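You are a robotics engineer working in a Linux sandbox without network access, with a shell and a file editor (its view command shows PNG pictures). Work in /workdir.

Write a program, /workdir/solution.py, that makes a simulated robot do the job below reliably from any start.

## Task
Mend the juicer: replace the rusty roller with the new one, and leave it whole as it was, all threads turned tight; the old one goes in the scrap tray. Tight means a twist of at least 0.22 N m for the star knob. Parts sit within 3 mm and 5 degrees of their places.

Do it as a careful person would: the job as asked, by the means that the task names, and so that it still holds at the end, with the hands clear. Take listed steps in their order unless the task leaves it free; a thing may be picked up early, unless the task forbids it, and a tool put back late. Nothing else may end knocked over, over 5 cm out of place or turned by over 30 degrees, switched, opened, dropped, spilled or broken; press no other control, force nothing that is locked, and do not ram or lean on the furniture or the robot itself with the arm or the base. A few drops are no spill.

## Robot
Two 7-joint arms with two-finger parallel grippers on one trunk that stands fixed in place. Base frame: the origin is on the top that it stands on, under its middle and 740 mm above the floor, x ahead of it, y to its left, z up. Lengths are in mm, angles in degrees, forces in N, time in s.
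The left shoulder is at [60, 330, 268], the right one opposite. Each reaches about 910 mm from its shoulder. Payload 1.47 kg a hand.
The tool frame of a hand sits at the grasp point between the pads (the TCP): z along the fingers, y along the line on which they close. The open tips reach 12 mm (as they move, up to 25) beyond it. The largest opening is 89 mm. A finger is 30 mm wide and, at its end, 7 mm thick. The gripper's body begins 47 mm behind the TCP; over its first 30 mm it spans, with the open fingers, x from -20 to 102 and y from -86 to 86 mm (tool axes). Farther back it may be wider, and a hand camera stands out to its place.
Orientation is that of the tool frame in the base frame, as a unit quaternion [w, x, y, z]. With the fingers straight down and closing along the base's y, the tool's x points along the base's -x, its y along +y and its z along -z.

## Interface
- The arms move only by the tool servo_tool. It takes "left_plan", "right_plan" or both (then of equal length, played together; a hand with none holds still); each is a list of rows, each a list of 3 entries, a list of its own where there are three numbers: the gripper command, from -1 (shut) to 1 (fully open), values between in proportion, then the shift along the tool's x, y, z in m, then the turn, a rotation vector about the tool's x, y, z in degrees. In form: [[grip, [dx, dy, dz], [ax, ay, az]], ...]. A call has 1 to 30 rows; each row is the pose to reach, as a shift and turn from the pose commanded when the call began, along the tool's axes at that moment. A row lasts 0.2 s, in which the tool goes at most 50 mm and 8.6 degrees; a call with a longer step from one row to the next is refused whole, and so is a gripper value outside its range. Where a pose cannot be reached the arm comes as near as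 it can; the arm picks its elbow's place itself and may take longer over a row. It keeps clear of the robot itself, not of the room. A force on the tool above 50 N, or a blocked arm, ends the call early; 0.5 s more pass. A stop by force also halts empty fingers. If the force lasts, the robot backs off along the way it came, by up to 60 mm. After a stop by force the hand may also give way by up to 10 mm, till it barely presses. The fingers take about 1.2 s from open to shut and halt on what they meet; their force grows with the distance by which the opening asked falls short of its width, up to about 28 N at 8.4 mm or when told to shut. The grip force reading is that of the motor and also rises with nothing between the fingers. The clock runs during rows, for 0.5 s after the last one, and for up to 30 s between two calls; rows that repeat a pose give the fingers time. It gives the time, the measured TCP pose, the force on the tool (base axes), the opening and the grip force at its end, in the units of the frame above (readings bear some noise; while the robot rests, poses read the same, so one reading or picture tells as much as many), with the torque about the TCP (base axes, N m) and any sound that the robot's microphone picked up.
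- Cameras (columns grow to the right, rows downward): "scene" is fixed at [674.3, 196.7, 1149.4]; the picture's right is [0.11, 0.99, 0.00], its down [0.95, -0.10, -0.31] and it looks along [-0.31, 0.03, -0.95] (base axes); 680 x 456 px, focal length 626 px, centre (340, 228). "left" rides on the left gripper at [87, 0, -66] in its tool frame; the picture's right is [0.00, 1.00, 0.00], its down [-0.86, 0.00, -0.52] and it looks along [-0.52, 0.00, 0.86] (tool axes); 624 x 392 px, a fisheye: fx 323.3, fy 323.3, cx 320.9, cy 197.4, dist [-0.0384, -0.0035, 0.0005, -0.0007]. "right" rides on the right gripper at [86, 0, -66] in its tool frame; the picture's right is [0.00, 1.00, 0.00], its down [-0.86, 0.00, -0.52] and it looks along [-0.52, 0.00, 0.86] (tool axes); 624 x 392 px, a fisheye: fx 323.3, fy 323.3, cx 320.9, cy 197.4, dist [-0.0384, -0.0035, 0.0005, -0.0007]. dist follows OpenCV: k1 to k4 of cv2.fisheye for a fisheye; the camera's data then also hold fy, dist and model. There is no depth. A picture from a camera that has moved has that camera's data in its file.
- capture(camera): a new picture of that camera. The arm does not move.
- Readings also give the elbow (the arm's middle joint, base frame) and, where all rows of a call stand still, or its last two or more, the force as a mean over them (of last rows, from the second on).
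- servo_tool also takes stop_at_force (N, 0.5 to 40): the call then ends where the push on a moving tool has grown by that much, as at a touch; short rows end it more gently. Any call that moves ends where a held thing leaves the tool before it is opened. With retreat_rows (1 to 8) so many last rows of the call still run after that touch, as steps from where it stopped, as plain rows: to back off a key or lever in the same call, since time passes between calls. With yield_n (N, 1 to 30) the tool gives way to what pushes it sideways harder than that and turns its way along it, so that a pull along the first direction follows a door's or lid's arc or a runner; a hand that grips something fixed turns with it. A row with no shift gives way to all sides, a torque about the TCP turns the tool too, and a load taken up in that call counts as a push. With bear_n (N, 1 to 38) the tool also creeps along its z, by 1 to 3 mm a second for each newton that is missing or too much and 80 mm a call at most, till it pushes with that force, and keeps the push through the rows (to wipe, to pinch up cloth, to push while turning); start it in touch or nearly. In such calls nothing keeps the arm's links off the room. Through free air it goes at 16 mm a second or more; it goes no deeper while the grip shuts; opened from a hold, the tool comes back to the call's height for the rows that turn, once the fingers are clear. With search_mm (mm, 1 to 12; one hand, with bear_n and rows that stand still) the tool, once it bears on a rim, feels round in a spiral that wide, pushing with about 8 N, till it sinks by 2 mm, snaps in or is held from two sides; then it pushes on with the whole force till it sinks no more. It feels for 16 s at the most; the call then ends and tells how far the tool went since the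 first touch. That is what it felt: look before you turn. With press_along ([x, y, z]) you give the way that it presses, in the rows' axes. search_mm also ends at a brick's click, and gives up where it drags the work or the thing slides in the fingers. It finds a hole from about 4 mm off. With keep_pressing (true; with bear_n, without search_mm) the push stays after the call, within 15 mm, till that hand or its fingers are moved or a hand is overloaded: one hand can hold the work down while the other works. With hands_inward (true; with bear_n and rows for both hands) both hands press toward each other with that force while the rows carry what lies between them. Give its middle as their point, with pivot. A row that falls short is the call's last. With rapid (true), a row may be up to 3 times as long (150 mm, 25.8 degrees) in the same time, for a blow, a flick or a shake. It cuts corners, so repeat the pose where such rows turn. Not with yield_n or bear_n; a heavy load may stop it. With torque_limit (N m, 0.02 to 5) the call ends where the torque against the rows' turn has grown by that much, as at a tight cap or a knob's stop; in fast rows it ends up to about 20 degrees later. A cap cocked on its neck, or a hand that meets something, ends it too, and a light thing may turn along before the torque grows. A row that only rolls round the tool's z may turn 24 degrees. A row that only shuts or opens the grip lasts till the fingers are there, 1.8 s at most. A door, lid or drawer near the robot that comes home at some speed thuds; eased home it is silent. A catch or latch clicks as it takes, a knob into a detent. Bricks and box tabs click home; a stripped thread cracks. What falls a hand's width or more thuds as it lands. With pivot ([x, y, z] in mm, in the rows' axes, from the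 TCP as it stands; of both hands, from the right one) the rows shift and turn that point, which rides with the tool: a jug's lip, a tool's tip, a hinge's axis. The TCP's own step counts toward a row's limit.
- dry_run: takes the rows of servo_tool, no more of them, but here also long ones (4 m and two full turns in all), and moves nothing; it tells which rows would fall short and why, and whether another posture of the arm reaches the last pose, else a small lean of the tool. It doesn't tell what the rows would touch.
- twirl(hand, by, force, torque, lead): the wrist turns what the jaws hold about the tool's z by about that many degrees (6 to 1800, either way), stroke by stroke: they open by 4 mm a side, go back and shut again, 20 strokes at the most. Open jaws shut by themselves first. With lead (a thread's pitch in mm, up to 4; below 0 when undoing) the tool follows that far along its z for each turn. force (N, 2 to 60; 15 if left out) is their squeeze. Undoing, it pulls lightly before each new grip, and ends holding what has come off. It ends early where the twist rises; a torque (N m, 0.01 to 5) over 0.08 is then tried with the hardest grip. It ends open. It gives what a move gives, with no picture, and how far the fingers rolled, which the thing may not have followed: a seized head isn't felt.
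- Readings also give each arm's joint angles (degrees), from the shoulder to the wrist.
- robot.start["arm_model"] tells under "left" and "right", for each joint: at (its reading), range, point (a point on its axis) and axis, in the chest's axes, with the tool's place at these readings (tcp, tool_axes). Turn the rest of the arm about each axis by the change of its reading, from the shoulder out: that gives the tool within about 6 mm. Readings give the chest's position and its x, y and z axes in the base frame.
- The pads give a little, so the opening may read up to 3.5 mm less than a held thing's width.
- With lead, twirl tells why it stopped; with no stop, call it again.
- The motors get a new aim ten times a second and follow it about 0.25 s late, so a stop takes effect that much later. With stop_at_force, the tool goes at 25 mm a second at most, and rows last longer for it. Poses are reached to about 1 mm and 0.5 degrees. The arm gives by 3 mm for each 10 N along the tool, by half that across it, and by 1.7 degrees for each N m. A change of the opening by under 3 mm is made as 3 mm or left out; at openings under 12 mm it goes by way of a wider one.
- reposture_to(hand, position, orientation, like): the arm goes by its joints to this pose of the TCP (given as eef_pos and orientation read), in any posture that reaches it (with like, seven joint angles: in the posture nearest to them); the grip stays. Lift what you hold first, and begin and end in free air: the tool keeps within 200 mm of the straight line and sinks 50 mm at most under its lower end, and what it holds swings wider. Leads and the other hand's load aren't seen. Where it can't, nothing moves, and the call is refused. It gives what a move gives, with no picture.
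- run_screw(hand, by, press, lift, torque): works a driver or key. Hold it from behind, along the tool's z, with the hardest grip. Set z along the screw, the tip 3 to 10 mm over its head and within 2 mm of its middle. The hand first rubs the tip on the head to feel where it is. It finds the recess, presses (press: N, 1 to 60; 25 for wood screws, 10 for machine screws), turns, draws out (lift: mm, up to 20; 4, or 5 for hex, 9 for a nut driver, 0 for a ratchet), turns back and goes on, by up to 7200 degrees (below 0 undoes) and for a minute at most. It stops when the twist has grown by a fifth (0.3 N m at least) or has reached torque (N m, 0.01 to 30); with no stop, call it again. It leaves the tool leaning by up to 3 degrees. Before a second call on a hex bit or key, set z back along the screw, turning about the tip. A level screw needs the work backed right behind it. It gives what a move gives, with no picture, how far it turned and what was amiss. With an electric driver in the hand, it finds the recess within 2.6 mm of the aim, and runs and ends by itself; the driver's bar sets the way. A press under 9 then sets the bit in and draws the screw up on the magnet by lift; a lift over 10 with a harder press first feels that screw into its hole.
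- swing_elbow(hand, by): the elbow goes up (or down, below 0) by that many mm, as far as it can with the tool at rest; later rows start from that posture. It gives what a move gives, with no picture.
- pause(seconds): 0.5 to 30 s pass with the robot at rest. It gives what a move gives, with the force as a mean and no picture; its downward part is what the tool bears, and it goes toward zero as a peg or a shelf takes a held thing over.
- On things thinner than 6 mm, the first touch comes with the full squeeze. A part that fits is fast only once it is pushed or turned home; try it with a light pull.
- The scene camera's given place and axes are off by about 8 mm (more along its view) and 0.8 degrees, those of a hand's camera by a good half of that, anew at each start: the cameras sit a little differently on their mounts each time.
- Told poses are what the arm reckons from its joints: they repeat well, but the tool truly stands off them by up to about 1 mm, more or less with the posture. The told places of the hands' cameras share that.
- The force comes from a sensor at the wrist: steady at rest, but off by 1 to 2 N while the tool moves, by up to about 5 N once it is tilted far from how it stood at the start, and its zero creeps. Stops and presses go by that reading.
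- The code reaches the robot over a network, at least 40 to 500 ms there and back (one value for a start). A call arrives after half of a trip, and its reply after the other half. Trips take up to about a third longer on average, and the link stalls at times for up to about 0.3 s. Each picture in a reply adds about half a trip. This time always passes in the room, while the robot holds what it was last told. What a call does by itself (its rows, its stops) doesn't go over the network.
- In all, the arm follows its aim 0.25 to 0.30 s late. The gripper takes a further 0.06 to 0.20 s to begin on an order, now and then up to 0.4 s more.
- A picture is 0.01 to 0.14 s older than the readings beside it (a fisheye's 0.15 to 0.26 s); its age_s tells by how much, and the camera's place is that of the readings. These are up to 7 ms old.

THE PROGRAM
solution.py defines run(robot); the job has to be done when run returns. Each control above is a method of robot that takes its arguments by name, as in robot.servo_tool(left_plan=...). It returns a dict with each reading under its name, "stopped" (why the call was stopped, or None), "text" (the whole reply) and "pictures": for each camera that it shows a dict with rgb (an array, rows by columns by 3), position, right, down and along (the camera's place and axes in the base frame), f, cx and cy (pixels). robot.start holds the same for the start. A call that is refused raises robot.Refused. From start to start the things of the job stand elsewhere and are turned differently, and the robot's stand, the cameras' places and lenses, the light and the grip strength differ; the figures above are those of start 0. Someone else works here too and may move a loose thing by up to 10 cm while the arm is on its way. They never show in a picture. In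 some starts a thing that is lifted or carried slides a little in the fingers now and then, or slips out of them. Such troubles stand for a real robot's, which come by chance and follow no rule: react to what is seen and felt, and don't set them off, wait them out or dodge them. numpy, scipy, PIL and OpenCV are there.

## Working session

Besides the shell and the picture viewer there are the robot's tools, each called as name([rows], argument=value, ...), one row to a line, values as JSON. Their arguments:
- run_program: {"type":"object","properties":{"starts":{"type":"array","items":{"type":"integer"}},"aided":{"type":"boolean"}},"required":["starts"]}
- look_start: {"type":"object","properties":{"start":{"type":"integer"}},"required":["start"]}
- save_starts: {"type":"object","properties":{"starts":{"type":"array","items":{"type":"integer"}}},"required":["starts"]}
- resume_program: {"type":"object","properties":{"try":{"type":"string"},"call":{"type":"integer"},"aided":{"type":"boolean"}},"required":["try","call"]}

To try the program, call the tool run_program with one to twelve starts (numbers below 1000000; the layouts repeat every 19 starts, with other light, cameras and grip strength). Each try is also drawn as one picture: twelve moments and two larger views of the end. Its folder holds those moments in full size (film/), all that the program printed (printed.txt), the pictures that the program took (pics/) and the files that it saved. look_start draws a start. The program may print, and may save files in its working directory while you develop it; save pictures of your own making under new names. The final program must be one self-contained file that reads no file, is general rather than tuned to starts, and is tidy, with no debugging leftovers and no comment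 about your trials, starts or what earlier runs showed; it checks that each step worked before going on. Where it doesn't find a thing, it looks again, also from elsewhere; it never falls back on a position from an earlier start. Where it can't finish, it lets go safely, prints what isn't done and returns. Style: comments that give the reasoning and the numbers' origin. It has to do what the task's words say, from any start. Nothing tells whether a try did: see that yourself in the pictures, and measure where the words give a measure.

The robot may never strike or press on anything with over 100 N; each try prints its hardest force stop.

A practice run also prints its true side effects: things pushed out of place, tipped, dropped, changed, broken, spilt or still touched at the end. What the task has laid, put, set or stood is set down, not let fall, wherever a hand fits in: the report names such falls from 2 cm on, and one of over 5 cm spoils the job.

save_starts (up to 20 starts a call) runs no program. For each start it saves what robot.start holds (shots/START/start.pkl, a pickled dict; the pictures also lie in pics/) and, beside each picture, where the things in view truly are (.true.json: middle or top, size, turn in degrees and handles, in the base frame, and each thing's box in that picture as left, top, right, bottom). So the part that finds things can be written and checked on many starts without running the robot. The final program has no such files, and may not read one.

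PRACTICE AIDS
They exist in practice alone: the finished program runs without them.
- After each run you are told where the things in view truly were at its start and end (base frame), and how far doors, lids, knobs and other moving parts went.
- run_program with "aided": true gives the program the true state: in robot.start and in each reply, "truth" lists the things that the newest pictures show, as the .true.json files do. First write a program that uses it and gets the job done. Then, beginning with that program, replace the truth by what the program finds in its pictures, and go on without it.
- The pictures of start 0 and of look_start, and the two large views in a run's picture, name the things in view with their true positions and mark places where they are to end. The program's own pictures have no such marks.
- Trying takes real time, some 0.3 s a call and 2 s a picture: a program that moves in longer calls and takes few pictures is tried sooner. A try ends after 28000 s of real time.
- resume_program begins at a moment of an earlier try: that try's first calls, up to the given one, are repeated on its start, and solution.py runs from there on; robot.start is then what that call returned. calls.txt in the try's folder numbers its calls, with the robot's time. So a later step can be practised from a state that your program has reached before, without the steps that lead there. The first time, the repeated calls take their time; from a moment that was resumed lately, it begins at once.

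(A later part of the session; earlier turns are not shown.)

run_program(starts=[0,1,2,3,8,9,13,14,17,18], aided=true)

```text
start 0: the program ran to its end; ended at 61 s after 37 calls; force stops 0; side effects: none; picture: runs/011_start0/film.png
truly, at the start (base frame, mm): roller middle [354.0, 250.0, 82.0], turned 45.0 degrees; roller middle [591.0, 459.0, 62.0], turned 37.0 degrees; roller middle [341.0, 295.0, 82.0], turned 45.0 degrees; green cheek plate middle [356.0, 280.0, 145.0], turned 45.0 degrees; star knob middle [301.0, 216.0, 145.0], turned 45.0 degrees; star knob middle [420.0, 335.0, 145.0], turned 45.0 degrees; rusty roller middle [387.0, 283.0, 82.0], turned 45.0 degrees; cane scrap top [163.0, 106.0, 4.0], turned 45.0 degrees; leaflet middle [232.0, 577.0, 133.0], turned 35.0 degrees
truly, at the end (base frame, mm): roller middle [354.0, 250.0, 82.0], turned 45.0 degrees; roller middle [591.0, 459.0, 62.0], turned 37.0 degrees; roller middle [341.0, 295.0, 82.0], turned 45.0 degrees; green cheek plate middle [356.0, 280.0, 145.0], turned 45.0 degrees; star knob middle [301.0, 216.0, 145.0], turned 45.0 degrees; star knob middle [420.0, 335.0, 145.0], turned 45.0 degrees; rusty roller middle [387.0, 283.0, 82.0], turned 45.0 degrees; cane scrap top [163.0, 106.0, 4.0], turned 45.0 degrees; scrap tray middle [163.0, 106.0, 18.0], turned 45.0 degrees

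start 1: the program ran to its end; ended at 83 s after 41 calls; force stops 0; side effects: none; picture: runs/011_start1/film.png
truly, at the start (base frame, mm): roller middle [247.0, 281.0, 82.0], turned -135.0 degrees; roller middle [-17.0, 216.0, 62.0], turned -91.0 degrees; roller middle [259.0, 235.0, 82.0], turned -135.0 degrees; green cheek plate middle [245.0, 250.0, 145.0], turned -135.0 degrees; star knob middle [300.0, 314.0, 145.0], turned -135.0 degrees; star knob middle [181.0, 195.0, 145.0], turned -135.0 degrees; rusty roller middle [214.0, 248.0, 82.0], turned -135.0 degrees; cane scrap top [438.0, 424.0, 4.0], turned -135.0 degrees; leaflet middle [492.0, 93.0, 133.0], turned -140.0 degrees; scrap tray middle [438.0, 424.0, 18.0], turned -135.0 degrees
truly, at the end (base frame, mm): roller middle [247.0, 281.0, 82.0], turned -135.0 degrees; roller middle [-17.0, 216.0, 62.0], turned -91.0 degrees; roller middle [259.0, 235.0, 82.0], turned -135.0 degrees; green cheek plate middle [245.0, 250.0, 145.0], turned -135.0 degrees; star knob middle [300.0, 314.0, 145.0], turned -135.0 degrees; star knob middle [181.0, 195.0, 145.0], turned -135.0 degrees; rusty roller middle [214.0, 248.0, 82.0], turned -135.0 degrees; cane scrap top [438.0, 424.0, 4.0], turned -135.0 degrees; scrap tray middle [438.0, 424.0, 18.0], turned -135.0 degrees; leaflet middle [492.0, 93.0, 133.0], turned -140.0 degrees

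start 2: the program ran to its end; ended at 64 s after 40 calls; force stops 0; side effects: none; picture: runs/011_start2/film.png
truly, at the start (base frame, mm): roller middle [318.0, 281.0, 82.0], turned -135.0 degrees; roller middle [105.0, 10.0, 62.0], turned 22.0 degrees; roller middle [330.0, 236.0, 82.0], turned -135.0 degrees; green cheek plate middle [316.0, 250.0, 145.0], turned -135.0 degrees; star knob middle [370.0, 314.0, 145.0], turned -135.0 degrees; star knob middle [252.0, 195.0, 145.0], turned -135.0 degrees; rusty roller middle [285.0, 248.0, 82.0], turned -135.0 degrees; cane scrap top [509.0, 424.0, 4.0], turned -135.0 degrees; leaflet middle [540.0, 47.0, 133.0], turned -132.0 degrees; scrap tray middle [509.0, 424.0, 18.0], turned -135.0 degrees
truly, at the end (base frame, mm): roller middle [318.0, 281.0, 82.0], turned -135.0 degrees; roller middle [105.0, 10.0, 62.0], turned 22.0 degrees; roller middle [330.0, 236.0, 82.0], turned -135.0 degrees; green cheek plate middle [316.0, 250.0, 145.0], turned -135.0 degrees; star knob middle [370.0, 314.0, 145.0], turned -135.0 degrees; star knob middle [252.0, 195.0, 145.0], turned -135.0 degrees; rusty roller middle [285.0, 248.0, 82.0], turned -135.0 degrees; cane scrap top [509.0, 424.0, 4.0], turned -135.0 degrees; scrap tray middle [509.0, 424.0, 18.0], turned -135.0 degrees; leaflet middle [540.0, 47.0, 133.0], turned -132.0 degrees

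start 3: the program ran to its end; ended at 63 s after 40 calls; force stops 0; side effects: none; picture: runs/011_start3/film.png
truly, at the start (base frame, mm): roller middle [318.0, 285.0, 82.0], turned 45.0 degrees; roller middle [178.0, 429.0, 62.0], turned -94.0 degrees; roller middle [306.0, 330.0, 82.0], turned 45.0 degrees; green cheek plate middle [321.0, 316.0, 145.0], turned 45.0 degrees; star knob middle [266.0, 252.0, 145.0], turned 45.0 degrees; star knob middle [385.0, 371.0, 145.0], turned 45.0 degrees; rusty roller middle [352.0, 318.0, 82.0], turned 45.0 degrees; cane scrap top [127.0, 141.0, 4.0], turned 45.0 degrees
truly, at the end (base frame, mm): roller middle [318.0, 285.0, 82.0], turned 45.0 degrees; roller middle [178.0, 429.0, 62.0], turned -94.0 degrees; roller middle [306.0, 330.0, 82.0], turned 45.0 degrees; green cheek plate middle [321.0, 316.0, 145.0], turned 45.0 degrees; star knob middle [266.0, 252.0, 145.0], turned 45.0 degrees; star knob middle [385.0, 371.0, 145.0], turned 45.0 degrees; rusty roller middle [352.0, 318.0, 82.0], turned 45.0 degrees; cane scrap top [127.0, 141.0, 4.0], turned 45.0 degrees; scrap tray middle [127.0, 141.0, 18.0], turned 45.0 degrees

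start 8: the program ran to its end; ended at 64 s after 41 calls; force stops 0; side effects: none; picture: runs/011_start8/film.png
truly, at the start (base frame, mm): roller middle [285.0, -318.0, 82.0], turned -45.0 degrees; roller middle [567.0, -385.0, 22.0], turned 135.0 degrees; roller middle [330.0, -306.0, 82.0], turned -45.0 degrees; green cheek plate middle [316.0, -321.0, 145.0], turned -45.0 degrees; star knob middle [252.0, -266.0, 145.0], turned -45.0 degrees; star knob middle [370.0, -385.0, 145.0], turned -45.0 degrees; rusty roller middle [318.0, -352.0, 82.0], turned -45.0 degrees; cane scrap top [141.0, -127.0, 4.0], turned -45.0 degrees; leaflet middle [532.0, -162.0, 133.0], turned -28.0 degrees; scrap tray middle [141.0, -127.0, 18.0], turned -45.0 degrees
truly, at the end (base frame, mm): roller middle [285.0, -318.0, 82.0], turned -45.0 degrees; roller middle [567.0, -385.0, 22.0], turned 135.0 degrees; roller middle [330.0, -306.0, 82.0], turned -45.0 degrees; green cheek plate middle [316.0, -321.0, 145.0], turned -45.0 degrees; star knob middle [252.0, -266.0, 145.0], turned -45.0 degrees; star knob middle [370.0, -385.0, 145.0], turned -45.0 degrees; rusty roller middle [318.0, -352.0, 82.0], turned -45.0 degrees; cane scrap top [141.0, -127.0, 4.0], turned -45.0 degrees; scrap tray middle [141.0, -127.0, 18.0], turned -45.0 degrees; leaflet middle [532.0, -162.0, 133.0], turned -28.0 degrees

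start 9: the program ran to its end; ended at 61 s after 41 calls; force stops 0; side effects: none; picture: runs/011_start9/film.png
truly, at the start (base frame, mm): roller middle [285.0, -318.0, 82.0], turned -45.0 degrees; roller middle [499.0, -583.0, 22.0], turned 173.0 degrees; roller middle [330.0, -306.0, 82.0], turned -45.0 degrees; green cheek plate middle [316.0, -321.0, 145.0], turned -45.0 degrees; star knob middle [252.0, -266.0, 145.0], turned -45.0 degrees; star knob middle [370.0, -385.0, 145.0], turned -45.0 degrees; rusty roller middle [318.0, -352.0, 82.0], turned -45.0 degrees; cane scrap top [141.0, -127.0, 4.0], turned -45.0 degrees; leaflet middle [537.0, -71.0, 133.0], turned -28.0 degrees; scrap tray middle [141.0, -127.0, 18.0], turned -45.0 degrees
truly, at the end (base frame, mm): roller middle [285.0, -318.0, 82.0], turned -45.0 degrees; roller middle [499.0, -583.0, 22.0], turned 173.0 degrees; roller middle [330.0, -306.0, 82.0], turned -45.0 degrees; green cheek plate middle [316.0, -321.0, 145.0], turned -45.0 degrees; star knob middle [252.0, -266.0, 145.0], turned -45.0 degrees; star knob middle [370.0, -385.0, 145.0], turned -45.0 degrees; rusty roller middle [318.0, -352.0, 82.0], turned -45.0 degrees; cane scrap top [141.0, -127.0, 4.0], turned -45.0 degrees; scrap tray middle [141.0, -127.0, 18.0], turned -45.0 degrees; leaflet middle [537.0, -71.0, 133.0], turned -28.0 degrees

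start 13: the program ran to its end; ended at 73 s after 41 calls; force stops 0; side effects: none; picture: runs/011_start13/film.png
truly, at the start (base frame, mm): roller middle [318.0, 281.0, 82.0], turned -135.0 degrees; roller middle [229.0, 110.0, 62.0], turned -74.0 degrees; roller middle [330.0, 236.0, 82.0], turned -135.0 degrees; green cheek plate middle [316.0, 250.0, 145.0], turned -135.0 degrees; star knob middle [370.0, 314.0, 145.0], turned -135.0 degrees; star knob middle [252.0, 195.0, 145.0], turned -135.0 degrees; rusty roller middle [285.0, 248.0, 82.0], turned -135.0 degrees; cane scrap top [509.0, 424.0, 4.0], turned -135.0 degrees; leaflet middle [464.0, 4.0, 133.0], turned -150.0 degrees; scrap tray middle [509.0, 424.0, 18.0], turned -135.0 degrees
truly, at the end (base frame, mm): roller middle [318.0, 281.0, 82.0], turned -135.0 degrees; roller middle [229.0, 110.0, 62.0], turned -74.0 degrees; roller middle [330.0, 236.0, 82.0], turned -135.0 degrees; green cheek plate middle [316.0, 250.0, 145.0], turned -135.0 degrees; star knob middle [370.0, 314.0, 145.0], turned -135.0 degrees; star knob middle [252.0, 195.0, 145.0], turned -135.0 degrees; rusty roller middle [285.0, 248.0, 82.0], turned -135.0 degrees; cane scrap top [509.0, 424.0, 4.0], turned -135.0 degrees; scrap tray middle [509.0, 424.0, 18.0], turned -135.0 degrees; leaflet middle [464.0, 4.0, 133.0], turned -150.0 degrees

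start 14: the program ran to its end; ended at 76 s after 41 calls; force stops 0; side effects: none; picture: runs/011_start14/film.png
truly, at the start (base frame, mm): roller middle [285.0, -318.0, 82.0], turned -45.0 degrees; roller middle [210.0, -416.0, 62.0], turned -98.0 degrees; roller middle [330.0, -306.0, 82.0], turned -45.0 degrees; green cheek plate middle [316.0, -321.0, 145.0], turned -45.0 degrees; star knob middle [252.0, -266.0, 145.0], turned -45.0 degrees; star knob middle [370.0, -385.0, 145.0], turned -45.0 degrees; rusty roller middle [318.0, -352.0, 82.0], turned -45.0 degrees; cane scrap top [141.0, -127.0, 4.0], turned -45.0 degrees; leaflet middle [516.0, -65.0, 133.0], turned -27.0 degrees
truly, at the end (base frame, mm): roller middle [285.0, -318.0, 82.0], turned -45.0 degrees; roller middle [210.0, -416.0, 62.0], turned -98.0 degrees; roller middle [330.0, -306.0, 82.0], turned -45.0 degrees; green cheek plate middle [316.0, -321.0, 145.0], turned -45.0 degrees; star knob middle [252.0, -266.0, 145.0], turned -45.0 degrees; star knob middle [370.0, -385.0, 145.0], turned -45.0 degrees; rusty roller middle [318.0, -352.0, 82.0], turned -45.0 degrees; cane scrap top [141.0, -127.0, 4.0], turned -45.0 degrees; scrap tray middle [141.0, -127.0, 18.0], turned -45.0 degrees; leaflet middle [516.0, -65.0, 133.0], turned -27.0 degrees

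start 17: the program ran to its end; ended at 65 s after 41 calls; force stops 0; side effects: none; picture: runs/011_start17/film.png
truly, at the start (base frame, mm): roller middle [318.0, 281.0, 82.0], turned -135.0 degrees; roller middle [147.0, 185.0, 22.0], turned 26.0 degrees; roller middle [330.0, 235.0, 82.0], turned -135.0 degrees; green cheek plate middle [316.0, 250.0, 145.0], turned -135.0 degrees; star knob middle [371.0, 314.0, 145.0], turned -135.0 degrees; star knob middle [252.0, 195.0, 145.0], turned -135.0 degrees; rusty roller middle [285.0, 248.0, 82.0], turned -135.0 degrees; cane scrap top [509.0, 424.0, 4.0], turned -135.0 degrees; leaflet middle [608.0, 140.0, 133.0], turned -115.0 degrees; scrap tray middle [509.0, 424.0, 18.0], turned -135.0 degrees
truly, at the end (base frame, mm): roller middle [318.0, 281.0, 82.0], turned -135.0 degrees; roller middle [147.0, 185.0, 22.0], turned 26.0 degrees; roller middle [330.0, 235.0, 82.0], turned -135.0 degrees; green cheek plate middle [316.0, 250.0, 145.0], turned -135.0 degrees; star knob middle [371.0, 314.0, 145.0], turned -135.0 degrees; star knob middle [252.0, 195.0, 145.0], turned -135.0 degrees; rusty roller middle [285.0, 248.0, 82.0], turned -135.0 degrees; cane scrap top [509.0, 424.0, 4.0], turned -135.0 degrees; scrap tray middle [509.0, 424.0, 18.0], turned -135.0 degrees; leaflet middle [608.0, 140.0, 133.0], turned -115.0 degrees

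start 18: the program ran to its end; ended at 64 s after 41 calls; force stops 0; side effects: none; picture: runs/011_start18/film.png
truly, at the start (base frame, mm): roller middle [247.0, 281.0, 82.0], turned -135.0 degrees; roller middle [177.0, 363.0, 62.0], turned 72.0 degrees; roller middle [260.0, 235.0, 82.0], turned -135.0 degrees; green cheek plate middle [245.0, 250.0, 145.0], turned -135.0 degrees; star knob middle [300.0, 314.0, 145.0], turned -135.0 degrees; star knob middle [181.0, 195.0, 145.0], turned -135.0 degrees; rusty roller middle [214.0, 248.0, 82.0], turned -135.0 degrees; cane scrap top [438.0, 424.0, 4.0], turned -135.0 degrees; leaflet middle [464.0, 58.0, 133.0], turned -134.0 degrees; scrap tray middle [438.0, 424.0, 18.0], turned -135.0 degrees
truly, at the end (base frame, mm): roller middle [247.0, 281.0, 82.0], turned -135.0 degrees; roller middle [177.0, 363.0, 62.0], turned 72.0 degrees; roller middle [260.0, 235.0, 82.0], turned -135.0 degrees; green cheek plate middle [245.0, 250.0, 145.0], turned -135.0 degrees; star knob middle [300.0, 314.0, 145.0], turned -135.0 degrees; star knob middle [181.0, 195.0, 145.0], turned -135.0 degrees; rusty roller middle [214.0, 248.0, 82.0], turned -135.0 degrees; cane scrap top [438.0, 424.0, 4.0], turned -135.0 degrees; scrap tray middle [438.0, 424.0, 18.0], turned -135.0 degrees; leaflet middle [464.0, 58.0, 133.0], turned -134.0 degrees
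```

```bash
cd /workdir; grep -i "dry\|TROUBLE\|no route\|STOP\|SHORT" runs/011_*/trace.txt | cut -c1-300
```

```text
runs/011_start0/trace.txt:  #1 t=1.2  l n=0 {'by': 200} p=[348.2 434.5 345.5] h=-179.9 ti=0.2 F=[-0.4  0.1  0.2] T=[ 0.   -0.06  0.  ] op=88.8 gf=0.0 q=[-33 -34   9 128   5  86 154] SHORT
runs/011_start0/trace.txt:  #2 t=2.9  r n=0 {'by': 200} p=[ 549.7 -330.5  356.5] h=179.9 ti=0.0 F=[-0.1  0.4  0. ] T=[-0.05 -0.03  0.01] op=88.8 gf=0.1 q=[ -70    9   76   93   -8   85 -174] SHORT
runs/011_start0/trace.txt:no route survey [352.08 324.76 300.  ] 99.71982088890496 0.03949928283691406
runs/011_start0/trace.txt:  #22 t=41.5  l n=0 {'by': 200} p=[339.6 254.5 229.6] h=-134.9 ti=0.2 F=[-0.1  0.5  0. ] T=[-0.08 -0.02 -0.01] op=88.8 gf=0.1 q=[  31  -38  -14  149   -9   68 -112] SHORT
runs/011_start1/trace.txt:  #1 t=1.3  l n=0 {'by': 200} p=[329.3 429.7 391.5] h=-179.9 ti=0.0 F=[ 0.1  0.  -0.1] T=[0.   0.02 0.  ] op=88.8 gf=0.1 q=[-43 -37  14 121   8  95 150] SHORT
runs/011_start1/trace.txt:  #2 t=2.5  r n=0 {'by': 200} p=[390.2  31.5 420.4] h=-179.9 ti=0.0 F=[ 0.1  0.  -0.1] T=[0.01 0.02 0.  ] op=88.8 gf=0.1 q=[  39    6   10   78   -1   96 -132] SHORT
runs/011_start1/trace.txt:  #26 t=53.7  l n=0 {'by': 200} p=[261.4 275.6 229.6] h=44.8 ti=0.0 F=[ 0.  -0.2  0.1] T=[ 0.02 -0.01 -0.01] op=88.8 gf=0.0 q=[ 15 -57   0 159   0  78  60] SHORT
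runs/011_start13/trace.txt:  #1 t=1.1  l n=0 {'by': 200} p=[374.9 420.4 399.9] h=180.0 ti=0.0 F=[0.  0.1 0. ] T=[-0.02  0.    0.  ] op=88.9 gf=0.1 q=[-53 -31  25 114  13  95 150] SHORT
runs/011_start13/trace.txt:  #2 t=2.3  r n=0 {'by': 200} p=[319.9  18.4 437.2] h=179.9 ti=0.0 F=[-0.1 -0.1  0.2] T=[ 0.02 -0.02  0.  ] op=88.9 gf=0.1 q=[  48   -5    5   88    0   97 -127] SHORT
runs/011_start13/trace.txt:  #25 t=50.3  l n=0 {'by': 200} p=[332.9 275.3 230.4] h=45.0 ti=0.0 F=[-0.3  0.   0. ] T=[-0.01 -0.05  0.  ] op=88.9 gf=0.1 q=[  2 -40   8 150   6  69  51] SHORT
runs/011_start14/trace.txt:  #1 t=1.3  r n=0 {'by': 200} p=[ 400.3 -424.   376.6] h=179.9 ti=0.0 F=[ 0.1 -0.2  0. ] T=[0.02 0.01 0.  ] op=88.8 gf=0.0 q=[-41 -25  19 115   8  89 156] SHORT
runs/011_start14/trace.txt:  #2 t=2.5  l n=0 {'by': 200} p=[462.6  -8.  363.6] h=179.9 ti=0.0 F=[-0.1  0.1  0. ] T=[-0.01 -0.03  0.  ] op=88.8 gf=0.0 q=[  32   10    9   82   -2   88 -139] SHORT
runs/011_start14/trace.txt:  #26 t=48.1  r n=0 {'by': 200} p=[ 290.3 -304.4  229.9] h=134.8 ti=0.0 F=[0.  0.  0.1] T=[-0.01 -0.01  0.01] op=88.8 gf=0.0 q=[  10  -51   -3  156   -2   75 -126] SHORT
runs/011_start17/trace.txt:  #1 t=1.1  l n=0 {'by': 200} p=[335.2 414.9 366.2] h=180.0 ti=-0.0 F=[-0.3 -0.4  0.2] T=[ 0.06 -0.03  0.  ] op=88.7 gf=0.1 q=[-47 -39  19 126  12  92 149] SHORT
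runs/011_start17/trace.txt:  #2 t=2.0  r n=0 {'by': 200} p=[392.    2.1 382. ] h=180.0 ti=0.0 F=[0.1 0.1 0. ] T=[-0.02  0.01  0.  ] op=88.7 gf=0.1 q=[  39   -1    6   92    0   88 -135] SHORT
runs/011_start17/trace.txt:  #25 t=45.5  l n=0 {'by': 200} p=[333.2 275.6 229.2] h=45.0 ti=-0.0 F=[-0.2 -0.2 -0.1] T=[ 0.03 -0.03 -0.01] op=88.7 gf=0.0 q=[ 13 -39  -2 150  -1  69  57] SHORT
runs/011_start18/trace.txt:  #1 t=0.9  l n=0 {'by': 200} p=[409.8 466.8 415.5] h=179.9 ti=0.0 F=[ 0.2 -0.3  0.2] T=[0.04 0.02 0.  ] op=88.7 gf=0.1 q=[-58 -20  28 104  10  95 149] SHORT
runs/011_start18/trace.txt:  #2 t=1.9  r n=0 {'by': 200} p=[319.5  28.  445.8] h=180.0 ti=0.0 F=[ 0.  -0.1  0. ] T=[0.01 0.   0.  ] op=88.7 gf=0.1 q=[  50   -3    4   84    0   99 -126] SHORT
runs/011_start18/trace.txt:  #26 t=44.9  l n=0 {'by': 200} p=[261.6 276.4 230. ] h=44.8 ti=-0.1 F=[-0.4 -0.3 -0.5] T=[ 0.06 -0.05  0.  ] op=88.7 gf=0.1 q=[ -4 -59  14 159  12  80  46] SHORT
runs/011_start2/trace.txt:  #1 t=1.1  l n=0 {'by': 200} p=[418.  442.  440.5] h=180.0 ti=-0.1 F=[ 0.3  0.1 -0.1] T=[-0.03  0.05  0.01] op=88.7 gf=0.1 q=[-63 -20  34  98  12  99 151] SHORT
runs/011_start2/trace.txt:  #2 t=1.9  r n=0 {'by': 200} p=[391.6   0.7 412.2] h=-179.9 ti=0.0 F=[0.1 0.1 0. ] T=[-0.01  0.01  0.  ] op=88.7 gf=0.0 q=[  41    0    4   86    0   94 -135] SHORT
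runs/011_start2/trace.txt:  #25 t=44.5  l n=0 {'by': 200} p=[332.5 275.4 230.1] h=45.0 ti=-0.3 F=[0.2 0.  0. ] T=[0.01 0.04 0.01] op=88.7 gf=0.0 q=[ -9 -41  17 150  12  70  45] SHORT
runs/011_start3/trace.txt:  #1 t=1.1  l n=0 {'by': 200} p=[283.1 411.4 442.2] h=180.0 ti=-0.0 F=[-0.2 -0.1 -0.2] T=[ 0.02 -0.03  0.01] op=88.8 gf=0.0 q=[-45 -42  12 115   8 106 147] SHORT
runs/011_start3/trace.txt:  #2 t=2.1  r n=0 {'by': 200} p=[318.4  32.9 428.7] h=179.9 ti=0.1 F=[ 0.1  0.  -0.2] T=[0.   0.02 0.01] op=88.8 gf=0.1 q=[  50   -3    4   87    0   96 -126] SHORT
runs/011_start3/trace.txt:  #25 t=43.4  l n=0 {'by': 200} p=[304.6 290.8 229.9] h=-134.9 ti=-0.1 F=[-0.4 -0.2  0. ] T=[ 0.03 -0.05  0.  ] op=88.8 gf=0.0 q=[  25  -48  -12  154  -10   73 -116] SHORT
runs/011_start8/trace.txt:  #1 t=1.1  r n=0 {'by': 200} p=[ 341.6 -416.8  382.7] h=180.0 ti=0.0 F=[-0.3  0.  -0.3] T=[ 0.01 -0.04  0.01] op=88.8 gf=0.2 q=[-48 -37  20 122  12  94 149] SHORT
runs/011_start8/trace.txt:  #2 t=2.1  l n=0 {'by': 200} p=[391.8 -20.  361.6] h=180.0 ti=-0.1 F=[0. 0. 0.] T=[ 0.   -0.01  0.  ] op=88.8 gf=0.2 q=[  34    1   13   94    0   85 -133] SHORT
runs/011_start8/trace.txt:  #26 t=41.8  r n=0 {'by': 200} p=[ 290.7 -304.6  230.2] h=135.0 ti=0.0 F=[-0.7 -0.3  0.3] T=[ 0.04 -0.1   0.  ] op=88.8 gf=0.0 q=[  18  -52  -10  156   -8   75 -121] SHORT
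runs/011_start9/trace.txt:  #1 t=0.9  r n=0 {'by': 200} p=[ 351.4 -511.7  352.5] h=-179.9 ti=0.0 F=[0. 0. 0.] T=[0. 0. 0.] op=88.8 gf=0.0 q=[-58 -28  20 121   9  86 139] SHORT
runs/011_start9/trace.txt:  #2 t=1.9  l n=0 {'by': 200} p=[319.3 -25.  377.7] h=-179.9 ti=-0.1 F=[ 0.   0.1 -0.1] T=[-0.02  0.01  0.  ] op=88.8 gf=0.1 q=[  46   -7    8  100    1   87 -127] SHORT
runs/011_start9/trace.txt:  #26 t=39.6  r n=0 {'by': 200} p=[ 290.2 -304.2  230.5] h=135.0 ti=-0.0 F=[-0.4  0.1 -0.3] T=[-0.03 -0.05  0.  ] op=88.8 gf=0.0 q=[  20  -52  -11  156   -9   76 -119] SHORT
```

```bash
cd /workdir && cat > dev/logs.py <<'E'
import pickle,cv2,numpy as np,sys,glob
def load(d):
    out=[]; f=open(glob.glob(f'/workdir/runs/{d}/log.pkl')[0],'rb')
    while True:
        try: e=pickle.load(f)
        except (EOFError,pickle.UnpicklingError): break
        for p in (e[2].get('pictures') or {}).values():
            p['rgb']=cv2.imdecode(np.frombuffer(p.pop('png'),np.uint8),1)
        out.append(e)
    return out
def shots(d):
    """(call number, tag, camera, picture, last readings, truth)"""
    L=load(d); last=L[0][2]; out=[]
    for n,(name,k,rep,tag) in enumerate(L):
        if 'left_eef_pos' in rep and name!='dry_run': last=rep
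        if name=='capture': out.append((n,tag,k['camera'],rep['pictures'][k['camera']],last,rep.get('truth')))
    return L[0][2],out
def sheet(ims,out,cols=3,k=1.0):
    r=[]
    for t,im in ims:
        im=cv2.resize(im[:,:,::-1].copy(),(int(624*k),int(392*k)),interpolation=cv2.INTER_CUBIC if k>1 else cv2.INTER_AREA)
        cv2.putText(im,t,(8,20),0,0.6,(0,255,255),2); r.append(im)
    while len(r)%cols: r.append(np.zeros_like(r[0]))
    cv2.imwrite(out,np.vstack([np.hstack(r[i:i+cols]) for i in range(0,len(r),cols)]))
if __name__=='__main__':
    d=sys.argv[1]; sel=sys.argv[4:]
    _,S=shots(d)
    if len(sel)==1 and '-' in sel[0]: a,b=map(int,sel[0].split('-')); sel=[str(i) for i in range(a,b+1)]
    sheet([(f'{n} {tag}',p['rgb']) for n,tag,c,p,_,_ in S if not sel or str(n) in sel or tag in sel],'/workdir/tmp/a.png',int(sys.argv[2]),float(sys.argv[3]))
E
python3 dev/logs.py 010_start7 3 1; cp tmp/a.png tmp/b.png; python3 - <<'E'
import sys; sys.path.insert(0,'/workdir/dev')
from logs import *
ims=[]
for d in ('010_start5','011_start2','011_start8','011_start17','011_start18'):
    ims+=[(f'{d} {n}',p['rgb']) for n,tag,c,p,_,_ in shots(d)[1] if tag=='roller']
sheet(ims,'/workdir/tmp/a.png',3,1)
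E
```

```text
(no output)
```

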